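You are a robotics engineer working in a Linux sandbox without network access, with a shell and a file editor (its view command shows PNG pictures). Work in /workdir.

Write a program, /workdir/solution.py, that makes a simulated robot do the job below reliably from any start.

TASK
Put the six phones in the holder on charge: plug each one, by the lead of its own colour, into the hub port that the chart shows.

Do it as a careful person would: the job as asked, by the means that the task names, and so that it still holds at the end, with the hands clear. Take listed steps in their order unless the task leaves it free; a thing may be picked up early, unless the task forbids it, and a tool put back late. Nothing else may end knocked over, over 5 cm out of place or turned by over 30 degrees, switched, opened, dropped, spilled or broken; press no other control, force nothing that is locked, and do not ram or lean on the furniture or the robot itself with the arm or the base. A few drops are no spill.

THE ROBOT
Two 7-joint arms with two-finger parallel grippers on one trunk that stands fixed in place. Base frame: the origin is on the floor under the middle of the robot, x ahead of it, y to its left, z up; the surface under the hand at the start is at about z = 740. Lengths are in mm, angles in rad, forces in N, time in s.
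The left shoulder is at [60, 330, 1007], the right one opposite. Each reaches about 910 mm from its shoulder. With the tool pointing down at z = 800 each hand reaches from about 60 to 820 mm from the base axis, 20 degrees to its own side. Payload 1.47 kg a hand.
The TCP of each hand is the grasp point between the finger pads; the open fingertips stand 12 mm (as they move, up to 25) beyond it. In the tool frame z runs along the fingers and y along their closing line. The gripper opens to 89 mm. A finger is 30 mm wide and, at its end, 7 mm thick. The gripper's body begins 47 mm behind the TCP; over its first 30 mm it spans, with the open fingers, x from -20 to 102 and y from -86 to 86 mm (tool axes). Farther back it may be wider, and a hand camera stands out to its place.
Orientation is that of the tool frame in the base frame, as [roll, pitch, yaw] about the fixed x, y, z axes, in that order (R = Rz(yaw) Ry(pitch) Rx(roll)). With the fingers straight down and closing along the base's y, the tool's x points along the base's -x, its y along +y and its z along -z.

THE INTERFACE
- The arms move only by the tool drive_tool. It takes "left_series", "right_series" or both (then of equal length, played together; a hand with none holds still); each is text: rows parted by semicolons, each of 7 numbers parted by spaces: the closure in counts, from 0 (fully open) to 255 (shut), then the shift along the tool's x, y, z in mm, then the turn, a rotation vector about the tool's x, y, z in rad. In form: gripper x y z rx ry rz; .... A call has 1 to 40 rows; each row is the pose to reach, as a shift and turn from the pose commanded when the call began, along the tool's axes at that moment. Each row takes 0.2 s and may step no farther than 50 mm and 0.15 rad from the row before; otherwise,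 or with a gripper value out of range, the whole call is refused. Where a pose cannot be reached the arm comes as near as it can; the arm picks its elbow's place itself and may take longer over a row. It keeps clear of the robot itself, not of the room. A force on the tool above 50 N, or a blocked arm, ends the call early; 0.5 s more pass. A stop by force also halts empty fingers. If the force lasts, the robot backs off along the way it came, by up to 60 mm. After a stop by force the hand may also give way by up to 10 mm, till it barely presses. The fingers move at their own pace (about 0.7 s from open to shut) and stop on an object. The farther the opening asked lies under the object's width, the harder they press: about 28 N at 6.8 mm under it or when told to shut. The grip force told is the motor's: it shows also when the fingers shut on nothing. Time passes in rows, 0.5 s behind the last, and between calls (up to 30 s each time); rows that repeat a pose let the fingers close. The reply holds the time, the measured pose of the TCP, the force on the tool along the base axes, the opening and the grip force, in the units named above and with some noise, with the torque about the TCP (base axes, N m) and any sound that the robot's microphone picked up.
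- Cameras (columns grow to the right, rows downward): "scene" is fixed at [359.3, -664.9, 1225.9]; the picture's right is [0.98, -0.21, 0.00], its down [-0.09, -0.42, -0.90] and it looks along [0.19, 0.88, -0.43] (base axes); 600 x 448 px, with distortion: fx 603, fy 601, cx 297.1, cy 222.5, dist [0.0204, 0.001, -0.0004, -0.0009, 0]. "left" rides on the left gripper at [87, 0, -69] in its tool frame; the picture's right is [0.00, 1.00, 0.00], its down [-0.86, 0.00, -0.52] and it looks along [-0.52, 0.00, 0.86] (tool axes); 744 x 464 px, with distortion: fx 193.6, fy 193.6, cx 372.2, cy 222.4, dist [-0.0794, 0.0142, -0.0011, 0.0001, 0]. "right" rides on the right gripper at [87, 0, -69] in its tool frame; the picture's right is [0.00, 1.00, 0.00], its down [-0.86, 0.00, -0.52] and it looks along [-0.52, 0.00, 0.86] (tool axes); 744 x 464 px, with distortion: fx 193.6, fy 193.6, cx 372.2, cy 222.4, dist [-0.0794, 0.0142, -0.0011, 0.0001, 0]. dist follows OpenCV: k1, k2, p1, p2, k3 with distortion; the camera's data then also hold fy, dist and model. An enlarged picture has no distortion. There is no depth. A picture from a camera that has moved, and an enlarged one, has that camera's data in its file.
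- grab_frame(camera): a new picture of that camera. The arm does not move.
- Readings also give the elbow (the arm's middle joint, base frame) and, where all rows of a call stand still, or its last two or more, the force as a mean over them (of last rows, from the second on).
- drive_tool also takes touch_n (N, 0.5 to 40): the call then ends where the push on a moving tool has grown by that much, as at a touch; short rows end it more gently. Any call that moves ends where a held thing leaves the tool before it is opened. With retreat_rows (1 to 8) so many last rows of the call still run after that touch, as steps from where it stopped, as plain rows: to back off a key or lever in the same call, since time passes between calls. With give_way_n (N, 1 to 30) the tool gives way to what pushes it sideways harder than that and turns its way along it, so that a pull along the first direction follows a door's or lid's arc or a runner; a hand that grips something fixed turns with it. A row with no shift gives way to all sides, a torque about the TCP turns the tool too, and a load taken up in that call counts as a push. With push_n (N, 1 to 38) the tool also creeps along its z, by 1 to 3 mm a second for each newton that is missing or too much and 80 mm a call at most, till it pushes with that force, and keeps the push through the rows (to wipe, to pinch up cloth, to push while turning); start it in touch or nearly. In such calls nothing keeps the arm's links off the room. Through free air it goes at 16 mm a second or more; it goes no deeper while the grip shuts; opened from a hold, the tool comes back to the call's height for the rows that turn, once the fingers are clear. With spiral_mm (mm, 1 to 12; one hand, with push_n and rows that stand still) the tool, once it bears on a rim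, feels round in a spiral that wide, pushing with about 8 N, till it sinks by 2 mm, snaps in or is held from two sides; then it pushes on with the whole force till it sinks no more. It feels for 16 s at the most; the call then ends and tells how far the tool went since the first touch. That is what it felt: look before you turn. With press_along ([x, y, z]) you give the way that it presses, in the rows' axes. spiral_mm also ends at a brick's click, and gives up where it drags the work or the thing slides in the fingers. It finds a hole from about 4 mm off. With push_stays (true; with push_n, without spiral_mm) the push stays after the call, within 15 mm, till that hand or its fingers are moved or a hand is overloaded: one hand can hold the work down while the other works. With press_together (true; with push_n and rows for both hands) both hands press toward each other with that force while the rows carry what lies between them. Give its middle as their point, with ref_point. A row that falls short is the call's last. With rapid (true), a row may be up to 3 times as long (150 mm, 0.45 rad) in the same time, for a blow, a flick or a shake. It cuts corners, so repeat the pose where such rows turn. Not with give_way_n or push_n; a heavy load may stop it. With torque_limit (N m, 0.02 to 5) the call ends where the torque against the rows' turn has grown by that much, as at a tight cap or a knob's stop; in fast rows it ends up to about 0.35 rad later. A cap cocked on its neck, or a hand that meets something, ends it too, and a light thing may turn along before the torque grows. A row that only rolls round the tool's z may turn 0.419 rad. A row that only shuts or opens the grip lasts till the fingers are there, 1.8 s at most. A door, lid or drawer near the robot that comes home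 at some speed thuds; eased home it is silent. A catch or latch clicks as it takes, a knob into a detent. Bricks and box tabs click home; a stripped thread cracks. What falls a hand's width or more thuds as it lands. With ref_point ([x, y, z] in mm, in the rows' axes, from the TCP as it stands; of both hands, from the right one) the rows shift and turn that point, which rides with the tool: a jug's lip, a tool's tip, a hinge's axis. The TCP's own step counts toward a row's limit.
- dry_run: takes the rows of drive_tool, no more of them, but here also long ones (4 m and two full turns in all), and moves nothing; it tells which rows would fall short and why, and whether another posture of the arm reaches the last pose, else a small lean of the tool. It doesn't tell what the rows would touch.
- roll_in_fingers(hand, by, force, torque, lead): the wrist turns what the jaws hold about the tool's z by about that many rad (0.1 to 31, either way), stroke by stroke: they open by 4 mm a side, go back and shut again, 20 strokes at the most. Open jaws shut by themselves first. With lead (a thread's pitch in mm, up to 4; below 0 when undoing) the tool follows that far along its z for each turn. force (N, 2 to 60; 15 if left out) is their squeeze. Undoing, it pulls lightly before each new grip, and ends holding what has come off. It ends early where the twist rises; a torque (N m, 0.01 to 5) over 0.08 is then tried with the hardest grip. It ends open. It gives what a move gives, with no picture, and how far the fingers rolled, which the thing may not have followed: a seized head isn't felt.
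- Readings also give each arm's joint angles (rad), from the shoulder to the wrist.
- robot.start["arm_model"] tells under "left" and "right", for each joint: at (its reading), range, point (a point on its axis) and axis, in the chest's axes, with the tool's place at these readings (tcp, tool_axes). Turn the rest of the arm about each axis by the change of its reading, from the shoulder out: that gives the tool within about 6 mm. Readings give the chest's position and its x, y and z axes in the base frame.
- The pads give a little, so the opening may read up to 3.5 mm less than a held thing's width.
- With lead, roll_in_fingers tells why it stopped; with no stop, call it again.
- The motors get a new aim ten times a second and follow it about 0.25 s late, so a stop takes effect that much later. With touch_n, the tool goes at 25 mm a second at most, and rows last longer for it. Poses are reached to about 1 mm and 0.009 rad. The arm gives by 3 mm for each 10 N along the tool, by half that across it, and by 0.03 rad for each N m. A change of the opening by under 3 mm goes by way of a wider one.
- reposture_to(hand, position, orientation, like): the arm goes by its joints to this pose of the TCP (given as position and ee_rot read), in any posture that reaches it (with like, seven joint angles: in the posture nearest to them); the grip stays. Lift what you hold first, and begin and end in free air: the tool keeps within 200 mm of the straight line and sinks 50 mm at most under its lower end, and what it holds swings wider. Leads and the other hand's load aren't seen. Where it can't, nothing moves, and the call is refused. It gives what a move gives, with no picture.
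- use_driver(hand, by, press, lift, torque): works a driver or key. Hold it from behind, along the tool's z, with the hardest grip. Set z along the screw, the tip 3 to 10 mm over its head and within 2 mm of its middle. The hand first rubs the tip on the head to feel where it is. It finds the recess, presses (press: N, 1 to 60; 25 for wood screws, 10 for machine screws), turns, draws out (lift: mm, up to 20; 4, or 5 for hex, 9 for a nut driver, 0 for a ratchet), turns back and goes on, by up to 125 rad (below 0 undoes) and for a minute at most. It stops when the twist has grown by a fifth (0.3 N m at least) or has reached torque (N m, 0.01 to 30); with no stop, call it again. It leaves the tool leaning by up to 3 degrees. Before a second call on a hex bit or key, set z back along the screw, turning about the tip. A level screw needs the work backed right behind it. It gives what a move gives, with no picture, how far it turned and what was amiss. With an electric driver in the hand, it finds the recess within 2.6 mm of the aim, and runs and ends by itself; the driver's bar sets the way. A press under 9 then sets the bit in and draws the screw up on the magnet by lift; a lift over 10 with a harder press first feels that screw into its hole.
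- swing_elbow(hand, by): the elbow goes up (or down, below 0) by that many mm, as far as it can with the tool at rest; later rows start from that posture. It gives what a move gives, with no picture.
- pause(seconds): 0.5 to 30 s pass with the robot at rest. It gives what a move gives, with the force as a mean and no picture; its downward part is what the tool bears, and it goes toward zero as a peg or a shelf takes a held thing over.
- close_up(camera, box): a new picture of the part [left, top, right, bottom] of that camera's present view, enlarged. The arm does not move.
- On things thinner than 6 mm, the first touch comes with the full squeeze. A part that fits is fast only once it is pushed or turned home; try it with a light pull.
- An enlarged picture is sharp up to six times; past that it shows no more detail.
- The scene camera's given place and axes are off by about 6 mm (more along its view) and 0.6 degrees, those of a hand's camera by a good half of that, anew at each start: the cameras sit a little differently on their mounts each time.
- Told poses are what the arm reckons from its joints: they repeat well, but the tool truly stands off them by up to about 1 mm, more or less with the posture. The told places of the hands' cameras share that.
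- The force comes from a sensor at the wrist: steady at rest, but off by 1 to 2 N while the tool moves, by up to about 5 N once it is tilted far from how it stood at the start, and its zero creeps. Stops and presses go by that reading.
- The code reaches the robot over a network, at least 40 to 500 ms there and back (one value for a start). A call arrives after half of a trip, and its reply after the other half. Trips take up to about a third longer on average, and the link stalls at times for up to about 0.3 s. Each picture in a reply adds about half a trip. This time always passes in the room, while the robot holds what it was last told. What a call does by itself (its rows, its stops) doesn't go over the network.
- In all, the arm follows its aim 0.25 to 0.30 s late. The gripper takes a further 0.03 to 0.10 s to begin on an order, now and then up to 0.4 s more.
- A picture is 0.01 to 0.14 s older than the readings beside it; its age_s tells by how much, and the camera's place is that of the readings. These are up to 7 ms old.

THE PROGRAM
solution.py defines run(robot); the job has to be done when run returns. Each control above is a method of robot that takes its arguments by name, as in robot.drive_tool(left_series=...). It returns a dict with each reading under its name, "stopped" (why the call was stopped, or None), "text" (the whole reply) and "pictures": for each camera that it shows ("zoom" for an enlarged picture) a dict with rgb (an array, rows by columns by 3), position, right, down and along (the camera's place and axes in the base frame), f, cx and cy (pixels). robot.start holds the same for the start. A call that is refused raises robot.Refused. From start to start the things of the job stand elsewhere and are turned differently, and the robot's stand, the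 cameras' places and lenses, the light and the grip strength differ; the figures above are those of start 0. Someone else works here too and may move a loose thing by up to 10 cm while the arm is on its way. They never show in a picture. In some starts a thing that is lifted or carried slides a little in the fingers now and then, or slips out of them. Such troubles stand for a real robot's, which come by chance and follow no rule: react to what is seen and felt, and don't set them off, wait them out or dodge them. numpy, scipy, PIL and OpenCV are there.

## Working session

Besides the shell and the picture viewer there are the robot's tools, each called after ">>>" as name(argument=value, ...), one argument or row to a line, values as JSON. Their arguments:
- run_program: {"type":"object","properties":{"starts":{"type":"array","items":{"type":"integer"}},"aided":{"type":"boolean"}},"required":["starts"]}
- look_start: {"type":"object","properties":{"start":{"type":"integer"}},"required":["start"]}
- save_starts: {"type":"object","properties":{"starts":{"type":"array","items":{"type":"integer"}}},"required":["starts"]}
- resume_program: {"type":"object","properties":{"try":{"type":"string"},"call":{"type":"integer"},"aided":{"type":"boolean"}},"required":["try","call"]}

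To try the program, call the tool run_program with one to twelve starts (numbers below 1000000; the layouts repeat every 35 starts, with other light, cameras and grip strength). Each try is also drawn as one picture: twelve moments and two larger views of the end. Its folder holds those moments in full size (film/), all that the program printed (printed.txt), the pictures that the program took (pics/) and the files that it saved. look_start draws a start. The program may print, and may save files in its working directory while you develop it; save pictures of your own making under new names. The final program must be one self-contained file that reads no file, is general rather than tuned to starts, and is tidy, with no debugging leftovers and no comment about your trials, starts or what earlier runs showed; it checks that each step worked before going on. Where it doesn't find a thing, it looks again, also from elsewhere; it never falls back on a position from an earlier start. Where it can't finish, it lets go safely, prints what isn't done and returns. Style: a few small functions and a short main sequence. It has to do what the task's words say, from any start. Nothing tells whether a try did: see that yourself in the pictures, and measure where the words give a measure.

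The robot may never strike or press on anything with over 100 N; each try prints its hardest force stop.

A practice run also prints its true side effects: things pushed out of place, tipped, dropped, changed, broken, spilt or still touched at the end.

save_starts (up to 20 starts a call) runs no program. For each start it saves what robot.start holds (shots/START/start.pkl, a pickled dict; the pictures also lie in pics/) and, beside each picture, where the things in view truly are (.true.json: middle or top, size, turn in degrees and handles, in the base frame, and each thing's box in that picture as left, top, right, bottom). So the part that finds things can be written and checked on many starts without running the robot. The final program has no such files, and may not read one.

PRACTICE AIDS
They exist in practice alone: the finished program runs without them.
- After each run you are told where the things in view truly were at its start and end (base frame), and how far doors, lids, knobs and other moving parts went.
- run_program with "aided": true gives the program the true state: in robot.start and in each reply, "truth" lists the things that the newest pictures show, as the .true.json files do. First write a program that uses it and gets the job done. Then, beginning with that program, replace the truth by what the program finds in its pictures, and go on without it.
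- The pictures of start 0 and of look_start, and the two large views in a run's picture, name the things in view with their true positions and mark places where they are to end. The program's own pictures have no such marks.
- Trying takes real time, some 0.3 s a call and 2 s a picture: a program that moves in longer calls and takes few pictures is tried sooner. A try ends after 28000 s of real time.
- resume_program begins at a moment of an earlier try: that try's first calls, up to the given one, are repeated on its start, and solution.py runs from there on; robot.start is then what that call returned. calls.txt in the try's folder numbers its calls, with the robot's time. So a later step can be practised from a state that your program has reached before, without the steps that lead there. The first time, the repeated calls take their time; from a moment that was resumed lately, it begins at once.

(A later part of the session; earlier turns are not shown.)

>>> run_program(
  starts=[133,200,201,202,203,204,205,206,207,208,209],
)

```text
start 133: the program ran to its end; ended at 972 s after 558 calls; force stops 0; side effects: none; picture: runs/041_start133/film.png
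truly, at the start (base frame, mm): red charging lead middle [625.0, 324.0, 742.0]; red wide plug middle [743.0, 343.0, 744.0], turned -90.0 degrees; red small plug middle [743.0, 307.0, 744.0], turned -90.0 degrees; blue charging lead middle [431.0, 213.0, 742.0]; blue wide plug middle [534.0, 276.0, 744.0], turned -67.0 degrees; blue small plug middle [551.0, 245.0, 745.0], turned -67.0 degrees; green charging lead middle [545.0, 185.0, 746.0]; green wide plug middle [616.0, 139.0, 745.0], turned -76.0 degrees; green small plug middle [625.0, 104.0, 744.0], turned -76.0 degrees; yellow charging lead middle [430.0, -121.0, 742.0]; yellow wide plug middle [550.0, -122.0, 744.0], turned -99.0 degrees; yellow small plug middle [543.0, -158.0, 744.0], turned -99.0 degrees; white charging lead middle [574.0, -158.0, 742.0]; white wide plug middle [643.0, -73.0, 744.0], turned -100.0 degrees; white small plug middle [640.0, -109.0, 745.0], turned -101.0 degrees; purple charging lead middle [481.0, -264.0, 742.0]
truly, at the end (base frame, mm): red charging lead middle [656.0, 104.0, 910.0]; red wide plug middle [544.0, 81.0, 788.0], turned 90.0 degrees; red small plug middle [705.0, 215.0, 888.0], turned 86.0 degrees; blue charging lead middle [640.0, 67.0, 893.0]; blue wide plug middle [544.0, 115.0, 788.0], turned 90.0 degrees; blue small plug middle [705.0, 141.0, 869.0], turned 91.0 degrees; green charging lead middle [633.0, 79.0, 836.0]; green wide plug middle [544.0, 13.0, 788.0], turned -90.0 degrees; green small plug middle [705.0, 67.0, 888.0], turned 90.0 degrees; yellow charging lead middle [649.0, 8.0, 855.0]; yellow wide plug middle [544.0, 47.0, 788.0], turned 90.0 degrees; yellow small plug middle [705.0, -7.0, 888.0], turned 91.0 degrees; white charging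 lead middle [645.0, -57.0, 849.0]; white wide plug middle [544.0, -55.0, 788.0], turned 91.0 degrees; white small plug middle [705.0, -81.0, 869.0], turned 93.0 degrees; purple charging lead middle [631.0, -107.0, 869.0]

start 200: the program ran to its end; ended at 1069 s after 579 calls; force stops 0; side effects: none; picture: runs/041_start200/film.png
truly, at the start (base frame, mm): red charging lead middle [514.0, 334.0, 742.0]; red wide plug middle [616.0, 398.0, 744.0], turned -66.0 degrees; red small plug middle [630.0, 365.0, 744.0], turned -66.0 degrees; blue charging lead middle [441.0, 243.0, 742.0]; blue wide plug middle [556.0, 278.0, 744.0], turned -82.0 degrees; blue small plug middle [564.0, 242.0, 745.0], turned -82.0 degrees; green charging lead middle [378.0, 213.0, 743.0]; green wide plug middle [489.0, 254.0, 744.0], turned -82.0 degrees; green small plug middle [499.0, 219.0, 744.0], turned -78.0 degrees; yellow charging lead middle [451.0, -84.0, 742.0]; yellow wide plug middle [569.0, -63.0, 744.0], turned -88.0 degrees; yellow small plug middle [570.0, -99.0, 744.0], turned -88.0 degrees; white charging lead middle [509.0, -229.0, 742.0]; white wide plug middle [612.0, -168.0, 744.0], turned -68.0 degrees; white small plug middle [629.0, -200.0, 745.0], turned -68.0 degrees; purple charging lead middle [355.0, -196.0, 742.0]
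truly, at the end (base frame, mm): red charging lead middle [592.0, 155.0, 922.0]; red wide plug middle [494.0, 131.0, 788.0], turned 89.0 degrees; red small plug middle [654.0, 265.0, 888.0], turned 90.0 degrees; blue charging lead middle [583.0, 120.0, 904.0]; blue wide plug middle [494.0, 165.0, 788.0], turned 89.0 degrees; blue small plug middle [655.0, 191.0, 869.0], turned 90.0 degrees; green charging lead middle [621.0, 48.0, 862.0]; green wide plug middle [494.0, 63.0, 788.0], turned 90.0 degrees; green small plug middle [655.0, 117.0, 888.0], turned 90.0 degrees; yellow charging lead middle [598.0, 58.0, 856.0]; yellow wide plug middle [494.0, 97.0, 788.0], turned 91.0 degrees; yellow small plug middle [655.0, 43.0, 888.0], turned 90.0 degrees; white charging lead middle [591.0, -80.0, 849.0]; white wide plug middle [494.0, -5.0, 788.0], turned 90.0 degrees; white small plug middle [654.0, -31.0, 869.0], turned 97.0 degrees; purple charging lead middle [586.0, -54.0, 857.0]

start 201: the program ran to its end; ended at 771 s after 489 calls; force stops 0; side effects: none; picture: runs/041_start201/film.png
truly, at the start (base frame, mm): red charging lead middle [473.0, 481.0, 741.0]; red wide plug middle [590.0, 452.0, 744.0], turned -112.0 degrees; red small plug middle [576.0, 419.0, 744.0], turned -112.0 degrees; blue charging lead middle [362.0, 387.0, 742.0]; blue wide plug middle [482.0, 376.0, 744.0], turned -104.0 degrees; blue small plug middle [477.0, 340.0, 745.0], turned -104.0 degrees; green charging lead middle [449.0, 266.0, 742.0]; green wide plug middle [569.0, 276.0, 744.0], turned -94.0 degrees; green small plug middle [566.0, 240.0, 744.0], turned -94.0 degrees; yellow charging lead middle [508.0, 1.0, 743.0]; yellow wide plug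 middle [601.0, 73.0, 744.0], turned -96.0 degrees; yellow small plug middle [597.0, 37.0, 744.0], turned -96.0 degrees; white charging lead middle [412.0, -78.0, 742.0]; white wide plug middle [529.0, -71.0, 744.0], turned -94.0 degrees; white small plug middle [534.0, -106.0, 745.0], turned -98.0 degrees; purple charging lead middle [413.0, -108.0, 744.0]
truly, at the end (base frame, mm): red charging lead middle [594.0, 205.0, 920.0]; red wide plug middle [494.0, 181.0, 788.0], turned 90.0 degrees; red small plug middle [654.0, 315.0, 888.0], turned 90.0 degrees; blue charging lead middle [583.0, 170.0, 904.0]; blue wide plug middle [494.0, 215.0, 788.0], turned 90.0 degrees; blue small plug middle [655.0, 241.0, 869.0], turned 86.0 degrees; green charging lead middle [621.0, 101.0, 864.0]; green wide plug middle [494.0, 113.0, 788.0], turned 89.0 degrees; green small plug middle [654.0, 167.0, 888.0], turned 90.0 degrees; yellow charging lead middle [594.0, 146.0, 844.0]; yellow wide plug middle [494.0, 147.0, 788.0], turned 90.0 degrees; yellow small plug middle [654.0, 93.0, 888.0], turned 91.0 degrees; white charging lead middle [591.0, 20.0, 839.0]; white wide plug middle [494.0, 45.0, 788.0], turned 90.0 degrees; white small plug middle [655.0, 19.0, 869.0], turned 88.0 degrees; purple charging lead middle [587.0, 0.0, 857.0]

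start 202: the program ran to its end; ended at 1044 s after 693 calls; force stops 0; side effects: none; picture: runs/041_start202/film.png
truly, at the start (base frame, mm): red charging lead middle [496.0, 431.0, 741.0]; red wide plug middle [615.0, 415.0, 744.0], turned -107.0 degrees; red small plug middle [604.0, 381.0, 744.0], turned -107.0 degrees; blue charging lead middle [456.0, 270.0, 742.0]; blue wide plug middle [562.0, 327.0, 744.0], turned -70.0 degrees; blue small plug middle [577.0, 295.0, 745.0], turned -70.0 degrees; green charging lead middle [560.0, 242.0, 746.0]; green wide plug middle [621.0, 189.0, 744.0], turned -94.0 degrees; green small plug middle [618.0, 153.0, 744.0], turned -94.0 degrees; yellow charging lead middle [533.0, -69.0, 742.0]; yellow wide plug middle [621.0, 6.0, 744.0], turned -100.0 degrees; yellow small plug middle [615.0, -29.0, 744.0], turned -100.0 degrees; white charging lead middle [520.0, -76.0, 744.0]; white wide plug middle [636.0, -112.0, 744.0], turned -127.0 degrees; white small plug middle [617.0, -143.0, 745.0], turned -127.0 degrees; purple charging lead middle [417.0, -272.0, 741.0]
truly, at the end (base frame, mm): red charging lead middle [645.0, 155.0, 920.0]; red wide plug middle [544.0, 131.0, 788.0], turned 90.0 degrees; red small plug middle [704.0, 265.0, 888.0], turned 91.0 degrees; blue charging lead middle [633.0, 120.0, 904.0]; blue wide plug middle [544.0, 165.0, 788.0], turned 90.0 degrees; blue small plug middle [705.0, 191.0, 869.0], turned 85.0 degrees; green charging lead middle [647.0, 69.0, 829.0]; green wide plug middle [544.0, 63.0, 788.0], turned 89.0 degrees; green small plug middle [705.0, 117.0, 888.0], turned 90.0 degrees; yellow charging lead middle [635.0, 82.0, 846.0]; yellow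 wide plug middle [544.0, 97.0, 788.0], turned 90.0 degrees; yellow small plug middle [704.0, 43.0, 888.0], turned 90.0 degrees; white charging lead middle [648.0, -14.0, 847.0]; white wide plug middle [544.0, -5.0, 788.0], turned 91.0 degrees; white small plug middle [705.0, -31.0, 869.0], turned 85.0 degrees; purple charging lead middle [634.0, -50.0, 863.0]

start 203: the program ran to its end; ended at 1024 s after 625 calls; force stops 0; side effects: none; picture: runs/041_start203/film.png
truly, at the start (base frame, mm): red charging lead middle [624.0, 324.0, 742.0]; red wide plug middle [743.0, 343.0, 744.0], turned -90.0 degrees; red small plug middle [743.0, 307.0, 744.0], turned -90.0 degrees; blue charging lead middle [431.0, 213.0, 742.0]; blue wide plug middle [533.0, 277.0, 744.0], turned -67.0 degrees; blue small plug middle [551.0, 245.0, 745.0], turned -67.0 degrees; green charging lead middle [544.0, 186.0, 746.0]; green wide plug middle [616.0, 139.0, 745.0], turned -76.0 degrees; green small plug middle [625.0, 104.0, 744.0], turned -76.0 degrees; yellow charging lead middle [430.0, -121.0, 742.0]; yellow wide plug middle [550.0, -122.0, 744.0], turned -99.0 degrees; yellow small plug middle [543.0, -157.0, 744.0], turned -99.0 degrees; white charging lead middle [574.0, -158.0, 742.0]; white wide plug middle [643.0, -73.0, 744.0], turned -100.0 degrees; white small plug middle [640.0, -109.0, 745.0], turned -100.0 degrees; purple charging lead middle [481.0, -264.0, 742.0]
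truly, at the end (base frame, mm): red charging lead middle [654.0, 104.0, 912.0]; red wide plug middle [544.0, 81.0, 788.0], turned 90.0 degrees; red small plug middle [704.0, 215.0, 888.0], turned 88.0 degrees; blue charging lead middle [639.0, 67.0, 895.0]; blue wide plug middle [544.0, 115.0, 788.0], turned 90.0 degrees; blue small plug middle [705.0, 141.0, 869.0], turned 91.0 degrees; green charging lead middle [616.0, 60.0, 828.0]; green wide plug middle [544.0, 13.0, 788.0], turned -90.0 degrees; green small plug middle [704.0, 67.0, 889.0], turned 90.0 degrees; yellow charging lead middle [649.0, 7.0, 856.0]; yellow wide plug middle [544.0, 46.0, 788.0], turned 91.0 degrees; yellow small plug middle [705.0, -7.0, 888.0], turned 90.0 degrees; white charging lead middle [647.0, -62.0, 852.0]; white wide plug middle [544.0, -55.0, 788.0], turned 91.0 degrees; white small plug middle [705.0, -81.0, 869.0], turned 94.0 degrees; purple charging lead middle [633.0, -107.0, 869.0]

start 204: the program ran to its end; ended at 791 s after 525 calls; force stops 0; side effects: none; picture: runs/041_start204/film.png
truly, at the start (base frame, mm): red charging lead middle [543.0, 362.0, 742.0]; red wide plug middle [662.0, 381.0, 744.0], turned -94.0 degrees; red small plug middle [661.0, 344.0, 744.0], turned -87.0 degrees; blue charging lead middle [465.0, 368.0, 745.0]; blue wide plug middle [583.0, 346.0, 748.0], turned -109.0 degrees; blue small plug middle [577.0, 315.0, 745.0], turned -109.0 degrees; green charging lead middle [460.0, 237.0, 742.0]; green wide plug middle [580.0, 251.0, 744.0], turned -92.0 degrees; green small plug middle [578.0, 215.0, 744.0], turned -92.0 degrees; yellow charging lead middle [461.0, -50.0, 746.0]; yellow wide plug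 middle [577.0, -30.0, 744.0], turned -119.0 degrees; yellow small plug middle [559.0, -61.0, 744.0], turned -119.0 degrees; white charging lead middle [482.0, -84.0, 742.0]; white wide plug middle [599.0, -110.0, 744.0], turned -111.0 degrees; white small plug middle [589.0, -145.0, 745.0], turned -111.0 degrees; purple charging lead middle [369.0, -191.0, 742.0]
truly, at the end (base frame, mm): red charging lead middle [602.0, 152.0, 912.0]; red wide plug middle [493.0, 130.0, 789.0], turned 91.0 degrees; red small plug middle [655.0, 265.0, 888.0], turned 90.0 degrees; blue charging lead middle [592.0, 118.0, 894.0]; blue wide plug middle [494.0, 165.0, 788.0], turned 89.0 degrees; blue small plug middle [655.0, 191.0, 869.0], turned 91.0 degrees; green charging lead middle [610.0, 37.0, 883.0]; green wide plug middle [494.0, 63.0, 788.0], turned 90.0 degrees; green small plug middle [655.0, 117.0, 888.0], turned 90.0 degrees; yellow charging lead middle [564.0, 100.0, 849.0]; yellow wide plug middle [492.0, 98.0, 790.0], turned 90.0 degrees; yellow small plug middle [655.0, 43.0, 888.0], turned 91.0 degrees; white charging lead middle [599.0, -33.0, 843.0]; white wide plug middle [494.0, -5.0, 788.0], turned 90.0 degrees; white small plug middle [655.0, -31.0, 869.0], turned 91.0 degrees; purple charging lead middle [587.0, -49.0, 859.0]

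start 205: the program ran to its end; ended at 826 s after 484 calls; force stops 0; side effects: none; picture: runs/041_start205/film.png
truly, at the start (base frame, mm): red charging lead middle [454.0, 464.0, 741.0]; red wide plug middle [573.0, 469.0, 742.0], turned -92.0 degrees; red small plug middle [570.0, 434.0, 744.0], turned -95.0 degrees; blue charging lead middle [466.0, 393.0, 742.0]; blue wide plug middle [583.0, 367.0, 744.0], turned -110.0 degrees; blue small plug middle [575.0, 331.0, 745.0], turned -112.0 degrees; green charging lead middle [497.0, 265.0, 742.0]; green wide plug middle [614.0, 280.0, 744.0], turned -85.0 degrees; green small plug middle [617.0, 244.0, 744.0], turned -85.0 degrees; yellow charging lead middle [504.0, -33.0, 742.0]; yellow wide plug middle [620.0, -3.0, 744.0], turned -84.0 degrees; yellow small plug middle [623.0, -39.0, 744.0], turned -84.0 degrees; white charging lead middle [463.0, -147.0, 743.0]; white wide plug middle [562.0, -78.0, 744.0], turned -64.0 degrees; white small plug middle [579.0, -110.0, 746.0], turned -62.0 degrees; purple charging lead middle [621.0, -129.0, 742.0]
truly, at the end (base frame, mm): red charging lead middle [641.0, 206.0, 922.0]; red wide plug middle [543.0, 181.0, 788.0], turned 89.0 degrees; red small plug middle [704.0, 315.0, 888.0], turned 90.0 degrees; blue charging lead middle [649.0, 176.0, 895.0]; blue wide plug middle [544.0, 215.0, 788.0], turned 89.0 degrees; blue small plug middle [705.0, 241.0, 869.0], turned 86.0 degrees; green charging lead middle [643.0, 79.0, 890.0]; green wide plug middle [544.0, 113.0, 788.0], turned 89.0 degrees; green small plug middle [705.0, 167.0, 888.0], turned 88.0 degrees; yellow charging lead middle [640.0, 97.0, 854.0]; yellow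 wide plug middle [543.0, 147.0, 788.0], turned 91.0 degrees; yellow small plug middle [705.0, 93.0, 888.0], turned 91.0 degrees; white charging lead middle [646.0, 49.0, 873.0]; white wide plug middle [544.0, 45.0, 788.0], turned 90.0 degrees; white small plug middle [705.0, 19.0, 869.0], turned 87.0 degrees; purple charging lead middle [626.0, -3.0, 866.0]

start 206: the program crashed; ended at 1248 s after 769 calls; force stops 0; side effects: ch red lead a is still touched; ch red lead b is still touched; picture: runs/041_start206/film.png
truly, at the start (base frame, mm): red charging lead middle [477.0, 377.0, 741.0]; red wide plug middle [596.0, 365.0, 744.0], turned -105.0 degrees; red small plug middle [587.0, 330.0, 744.0], turned -104.0 degrees; blue charging lead middle [509.0, 246.0, 743.0]; blue wide plug middle [625.0, 276.0, 744.0], turned -90.0 degrees; blue small plug middle [633.0, 238.0, 745.0], turned -84.0 degrees; green charging lead middle [442.0, 241.0, 744.0]; green wide plug middle [556.0, 210.0, 745.0], turned -119.0 degrees; green small plug middle [545.0, 177.0, 744.0], turned -113.0 degrees; yellow charging lead middle [534.0, -142.0, 743.0]; yellow wide plug middle [633.0, -74.0, 744.0], turned -63.0 degrees; yellow small plug middle [648.0, -107.0, 744.0], turned -65.0 degrees; white charging lead middle [522.0, -215.0, 743.0]; white wide plug middle [639.0, -220.0, 744.0], turned -100.0 degrees; white small plug middle [640.0, -257.0, 745.0], turned -102.0 degrees; purple charging lead middle [601.0, -294.0, 742.0]
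truly, at the end (base frame, mm): red charging lead middle [538.0, 97.0, 982.0]; red wide plug middle [529.0, 82.0, 807.0], turned 91.0 degrees; red small plug middle [591.0, 212.0, 1091.0], turned -72.0 degrees; blue charging lead middle [600.0, -362.0, 755.0]; blue wide plug middle [649.0, -303.0, 745.0], turned -71.0 degrees; blue small plug middle [680.0, -346.0, 762.0], turned -138.0 degrees; green charging lead middle [666.0, -6.0, 862.0]; green wide plug middle [544.0, 13.0, 788.0], turned 89.0 degrees; green small plug middle [705.0, 67.0, 888.0], turned 89.0 degrees; yellow charging lead middle [638.0, 2.0, 888.0]; yellow wide plug middle [544.0, 47.0, 788.0], turned 90.0 degrees; yellow small plug middle [705.0, -7.0, 888.0], turned 93.0 degrees; white charging lead middle [667.0, -97.0, 876.0]; white wide plug middle [544.0, -55.0, 788.0], turned 92.0 degrees; white small plug middle [705.0, -81.0, 869.0], turned 153.0 degrees; purple charging lead middle [627.0, -129.0, 846.0]
Traceback (most recent call last):
  File "solution.py", line 1547, in run
    _run(_Timed(robot))
    ~~~~^^^^^^^^^^^^^^^
  File "solution.py", line 1525, in run
    connect_all(hands)
    ~~~~~~~~~~~^^^^^^^
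  File "solution.py", line 1505, in connect_all
    connect(min(waiting, key=lambda lead: lead.failures))
    ~~~~~~~^^^^^^^^^^^^^^^^^^^^^^^^^^^^^^^^^^^^^^^^^^^^^^
  File "solution.py", line 1486, in connect
    trouble = attempt(advance, lead, misses)
  File "solution.py", line 46, in attempt
    step(*arguments)
    ~~~~^^^^^^^^^^^^
  File "solution.py", line 1469, in advance
    plug_in(lead)
    ~~~~~~~^^^^^^
  File "solution.py", line 1399, in plug_in
    end.done = need(hand.firm and (seat(end, 1) or seat(end, -1)), "its plug does not go in")
                                   ~~~~^^^^^^^^
  File "solution.py", line 1354, in seat
    feel_held(end, side)
    ~~~~~~~~~^^^^^^^^^^^
  File "solution.py", line 1289, in feel_held
    hand.move(*over(end, -10, aside), step=2, touch_n=3)
    ~~~~~~~~~^^^^^^^^^^^^^^^^^^^^^^^^^^^^^^^^^^^^^^^^^^^
  File "solution.py", line 245, in move
    self.hear(self.robot.drive_tool(**{f"{self.side}_series": "; ".join(rows)}, **options))
              ^^^^^^^^^^^^^^^^^^^^^
  File "solution.py", line 1542, in __getattr__
    raise TimeoutError("cut off by the practice time limit")
TimeoutError: cut off by the practice time limit

start 207: the program ran to its end; ended at 1009 s after 617 calls; force stops 0; side effects: none; picture: runs/041_start207/film.png
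truly, at the start (base frame, mm): red charging lead middle [487.0, 368.0, 741.0]; red wide plug middle [607.0, 369.0, 744.0], turned -98.0 degrees; red small plug middle [601.0, 333.0, 744.0], turned -98.0 degrees; blue charging lead middle [437.0, 306.0, 742.0]; blue wide plug middle [555.0, 284.0, 744.0], turned -109.0 degrees; blue small plug middle [546.0, 249.0, 745.0], turned -109.0 degrees; green charging lead middle [566.0, 165.0, 742.0]; green wide plug middle [622.0, 102.0, 744.0], turned -92.0 degrees; green small plug middle [620.0, 66.0, 744.0], turned -92.0 degrees; yellow charging lead middle [426.0, -107.0, 742.0]; yellow wide plug middle [546.0, -111.0, 744.0], turned -101.0 degrees; yellow small plug middle [539.0, -147.0, 744.0], turned -101.0 degrees; white charging lead middle [429.0, -243.0, 742.0]; white wide plug middle [537.0, -190.0, 744.0], turned -73.0 degrees; white small plug middle [551.0, -223.0, 745.0], turned -73.0 degrees; purple charging lead middle [564.0, -267.0, 742.0]
truly, at the end (base frame, mm): red charging lead middle [653.0, 104.0, 911.0]; red wide plug middle [544.0, 81.0, 789.0], turned 90.0 degrees; red small plug middle [704.0, 215.0, 888.0], turned 89.0 degrees; blue charging lead middle [638.0, 67.0, 896.0]; blue wide plug middle [544.0, 115.0, 788.0], turned 89.0 degrees; blue small plug middle [705.0, 141.0, 869.0], turned 88.0 degrees; green charging lead middle [626.0, 76.0, 831.0]; green wide plug middle [544.0, 13.0, 788.0], turned -89.0 degrees; green small plug middle [705.0, 67.0, 889.0], turned 91.0 degrees; yellow charging lead middle [648.0, 8.0, 850.0]; yellow wide plug middle [544.0, 47.0, 788.0], turned 92.0 degrees; yellow small plug middle [705.0, -7.0, 888.0], turned 91.0 degrees; white charging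 lead middle [666.0, -55.0, 878.0]; white wide plug middle [544.0, -55.0, 788.0], turned 91.0 degrees; white small plug middle [705.0, -81.0, 870.0], turned 79.0 degrees; purple charging lead middle [639.0, -98.0, 855.0]

start 208: the program ran to its end; ended at 1035 s after 600 calls; force stops 0; side effects: none; picture: runs/041_start208/film.png
truly, at the start (base frame, mm): red charging lead middle [639.0, 312.0, 744.0]; red wide plug middle [752.0, 333.0, 744.0], turned -77.0 degrees; red small plug middle [760.0, 297.0, 744.0], turned -77.0 degrees; blue charging lead middle [520.0, 330.0, 742.0]; blue wide plug middle [640.0, 320.0, 744.0], turned -103.0 degrees; blue small plug middle [635.0, 284.0, 745.0], turned -103.0 degrees; green charging lead middle [557.0, 184.0, 742.0]; green wide plug middle [625.0, 123.0, 744.0], turned -94.0 degrees; green small plug middle [622.0, 87.0, 744.0], turned -94.0 degrees; yellow charging lead middle [522.0, -99.0, 770.0]; yellow wide plug middle [625.0, -75.0, 744.0], turned -93.0 degrees; yellow small plug middle [622.0, -111.0, 744.0], turned -93.0 degrees; white charging lead middle [518.0, -167.0, 742.0]; white wide plug middle [636.0, -145.0, 744.0], turned -88.0 degrees; white small plug middle [641.0, -181.0, 745.0], turned -88.0 degrees; purple charging lead middle [593.0, -223.0, 742.0]
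truly, at the end (base frame, mm): red charging lead middle [660.0, 97.0, 899.0]; red wide plug middle [544.0, 81.0, 788.0], turned 89.0 degrees; red small plug middle [705.0, 215.0, 888.0], turned 89.0 degrees; blue charging lead middle [623.0, 103.0, 852.0]; blue wide plug middle [544.0, 116.0, 788.0], turned -91.0 degrees; blue small plug middle [705.0, 141.0, 869.0], turned -65.0 degrees; green charging lead middle [634.0, 80.0, 843.0]; green wide plug middle [544.0, 13.0, 788.0], turned -91.0 degrees; green small plug middle [704.0, 67.0, 888.0], turned 91.0 degrees; yellow charging lead middle [669.0, -16.0, 846.0]; yellow wide plug middle [544.0, 47.0, 788.0], turned -90.0 degrees; yellow small plug middle [705.0, -7.0, 888.0], turned 89.0 degrees; white charging lead middle [649.0, -79.0, 843.0]; white wide plug middle [544.0, -55.0, 788.0], turned 91.0 degrees; white small plug middle [705.0, -81.0, 869.0], turned 94.0 degrees; purple charging lead middle [638.0, -101.0, 859.0]

start 209: the program ran to its end; ended at 804 s after 540 calls; force stops 0; side effects: none; picture: runs/041_start209/film.png
truly, at the start (base frame, mm): red charging lead middle [439.0, 254.0, 744.0]; red wide plug middle [528.0, 336.0, 744.0], turned -57.0 degrees; red small plug middle [546.0, 306.0, 745.0], turned -55.0 degrees; blue charging lead middle [527.0, 270.0, 743.0]; blue wide plug middle [640.0, 311.0, 744.0], turned -78.0 degrees; blue small plug middle [650.0, 276.0, 745.0], turned -79.0 degrees; green charging lead middle [507.0, 207.0, 744.0]; green wide plug middle [626.0, 206.0, 744.0], turned -96.0 degrees; green small plug middle [621.0, 171.0, 744.0], turned -98.0 degrees; yellow charging lead middle [582.0, -85.0, 744.0]; yellow wide plug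 middle [634.0, 1.0, 744.0], turned -106.0 degrees; yellow small plug middle [623.0, -33.0, 744.0], turned -106.0 degrees; white charging lead middle [524.0, -176.0, 742.0]; white wide plug middle [640.0, -146.0, 744.0], turned -84.0 degrees; white small plug middle [647.0, -181.0, 745.0], turned -84.0 degrees; purple charging lead middle [565.0, -284.0, 742.0]
truly, at the end (base frame, mm): red charging lead middle [643.0, 105.0, 921.0]; red wide plug middle [544.0, 81.0, 788.0], turned 90.0 degrees; red small plug middle [705.0, 215.0, 888.0], turned 90.0 degrees; blue charging lead middle [634.0, 70.0, 903.0]; blue wide plug middle [544.0, 115.0, 788.0], turned 90.0 degrees; blue small plug middle [705.0, 141.0, 869.0], turned 90.0 degrees; green charging lead middle [652.0, 14.0, 883.0]; green wide plug middle [544.0, 14.0, 788.0], turned 89.0 degrees; green small plug middle [704.0, 71.0, 890.0], turned 92.0 degrees; yellow charging lead middle [645.0, 14.0, 819.0]; yellow wide plug middle [544.0, 46.0, 788.0], turned -91.0 degrees; yellow small plug middle [704.0, -7.0, 888.0], turned 91.0 degrees; white charging lead middle [650.0, -78.0, 845.0]; white wide plug middle [544.0, -56.0, 788.0], turned 90.0 degrees; white small plug middle [705.0, -81.0, 869.0], turned 87.0 degrees; purple charging lead middle [637.0, -100.0, 858.0]
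```

```bash
cd /workdir && cp tmp/final_v66.py solution.py && python3 -m py_compile solution.py && tail -3 solution.py
```

```text
        if bench.hub is not None:
            attempt(park, hand)
    report(bench.leads, trouble)
```

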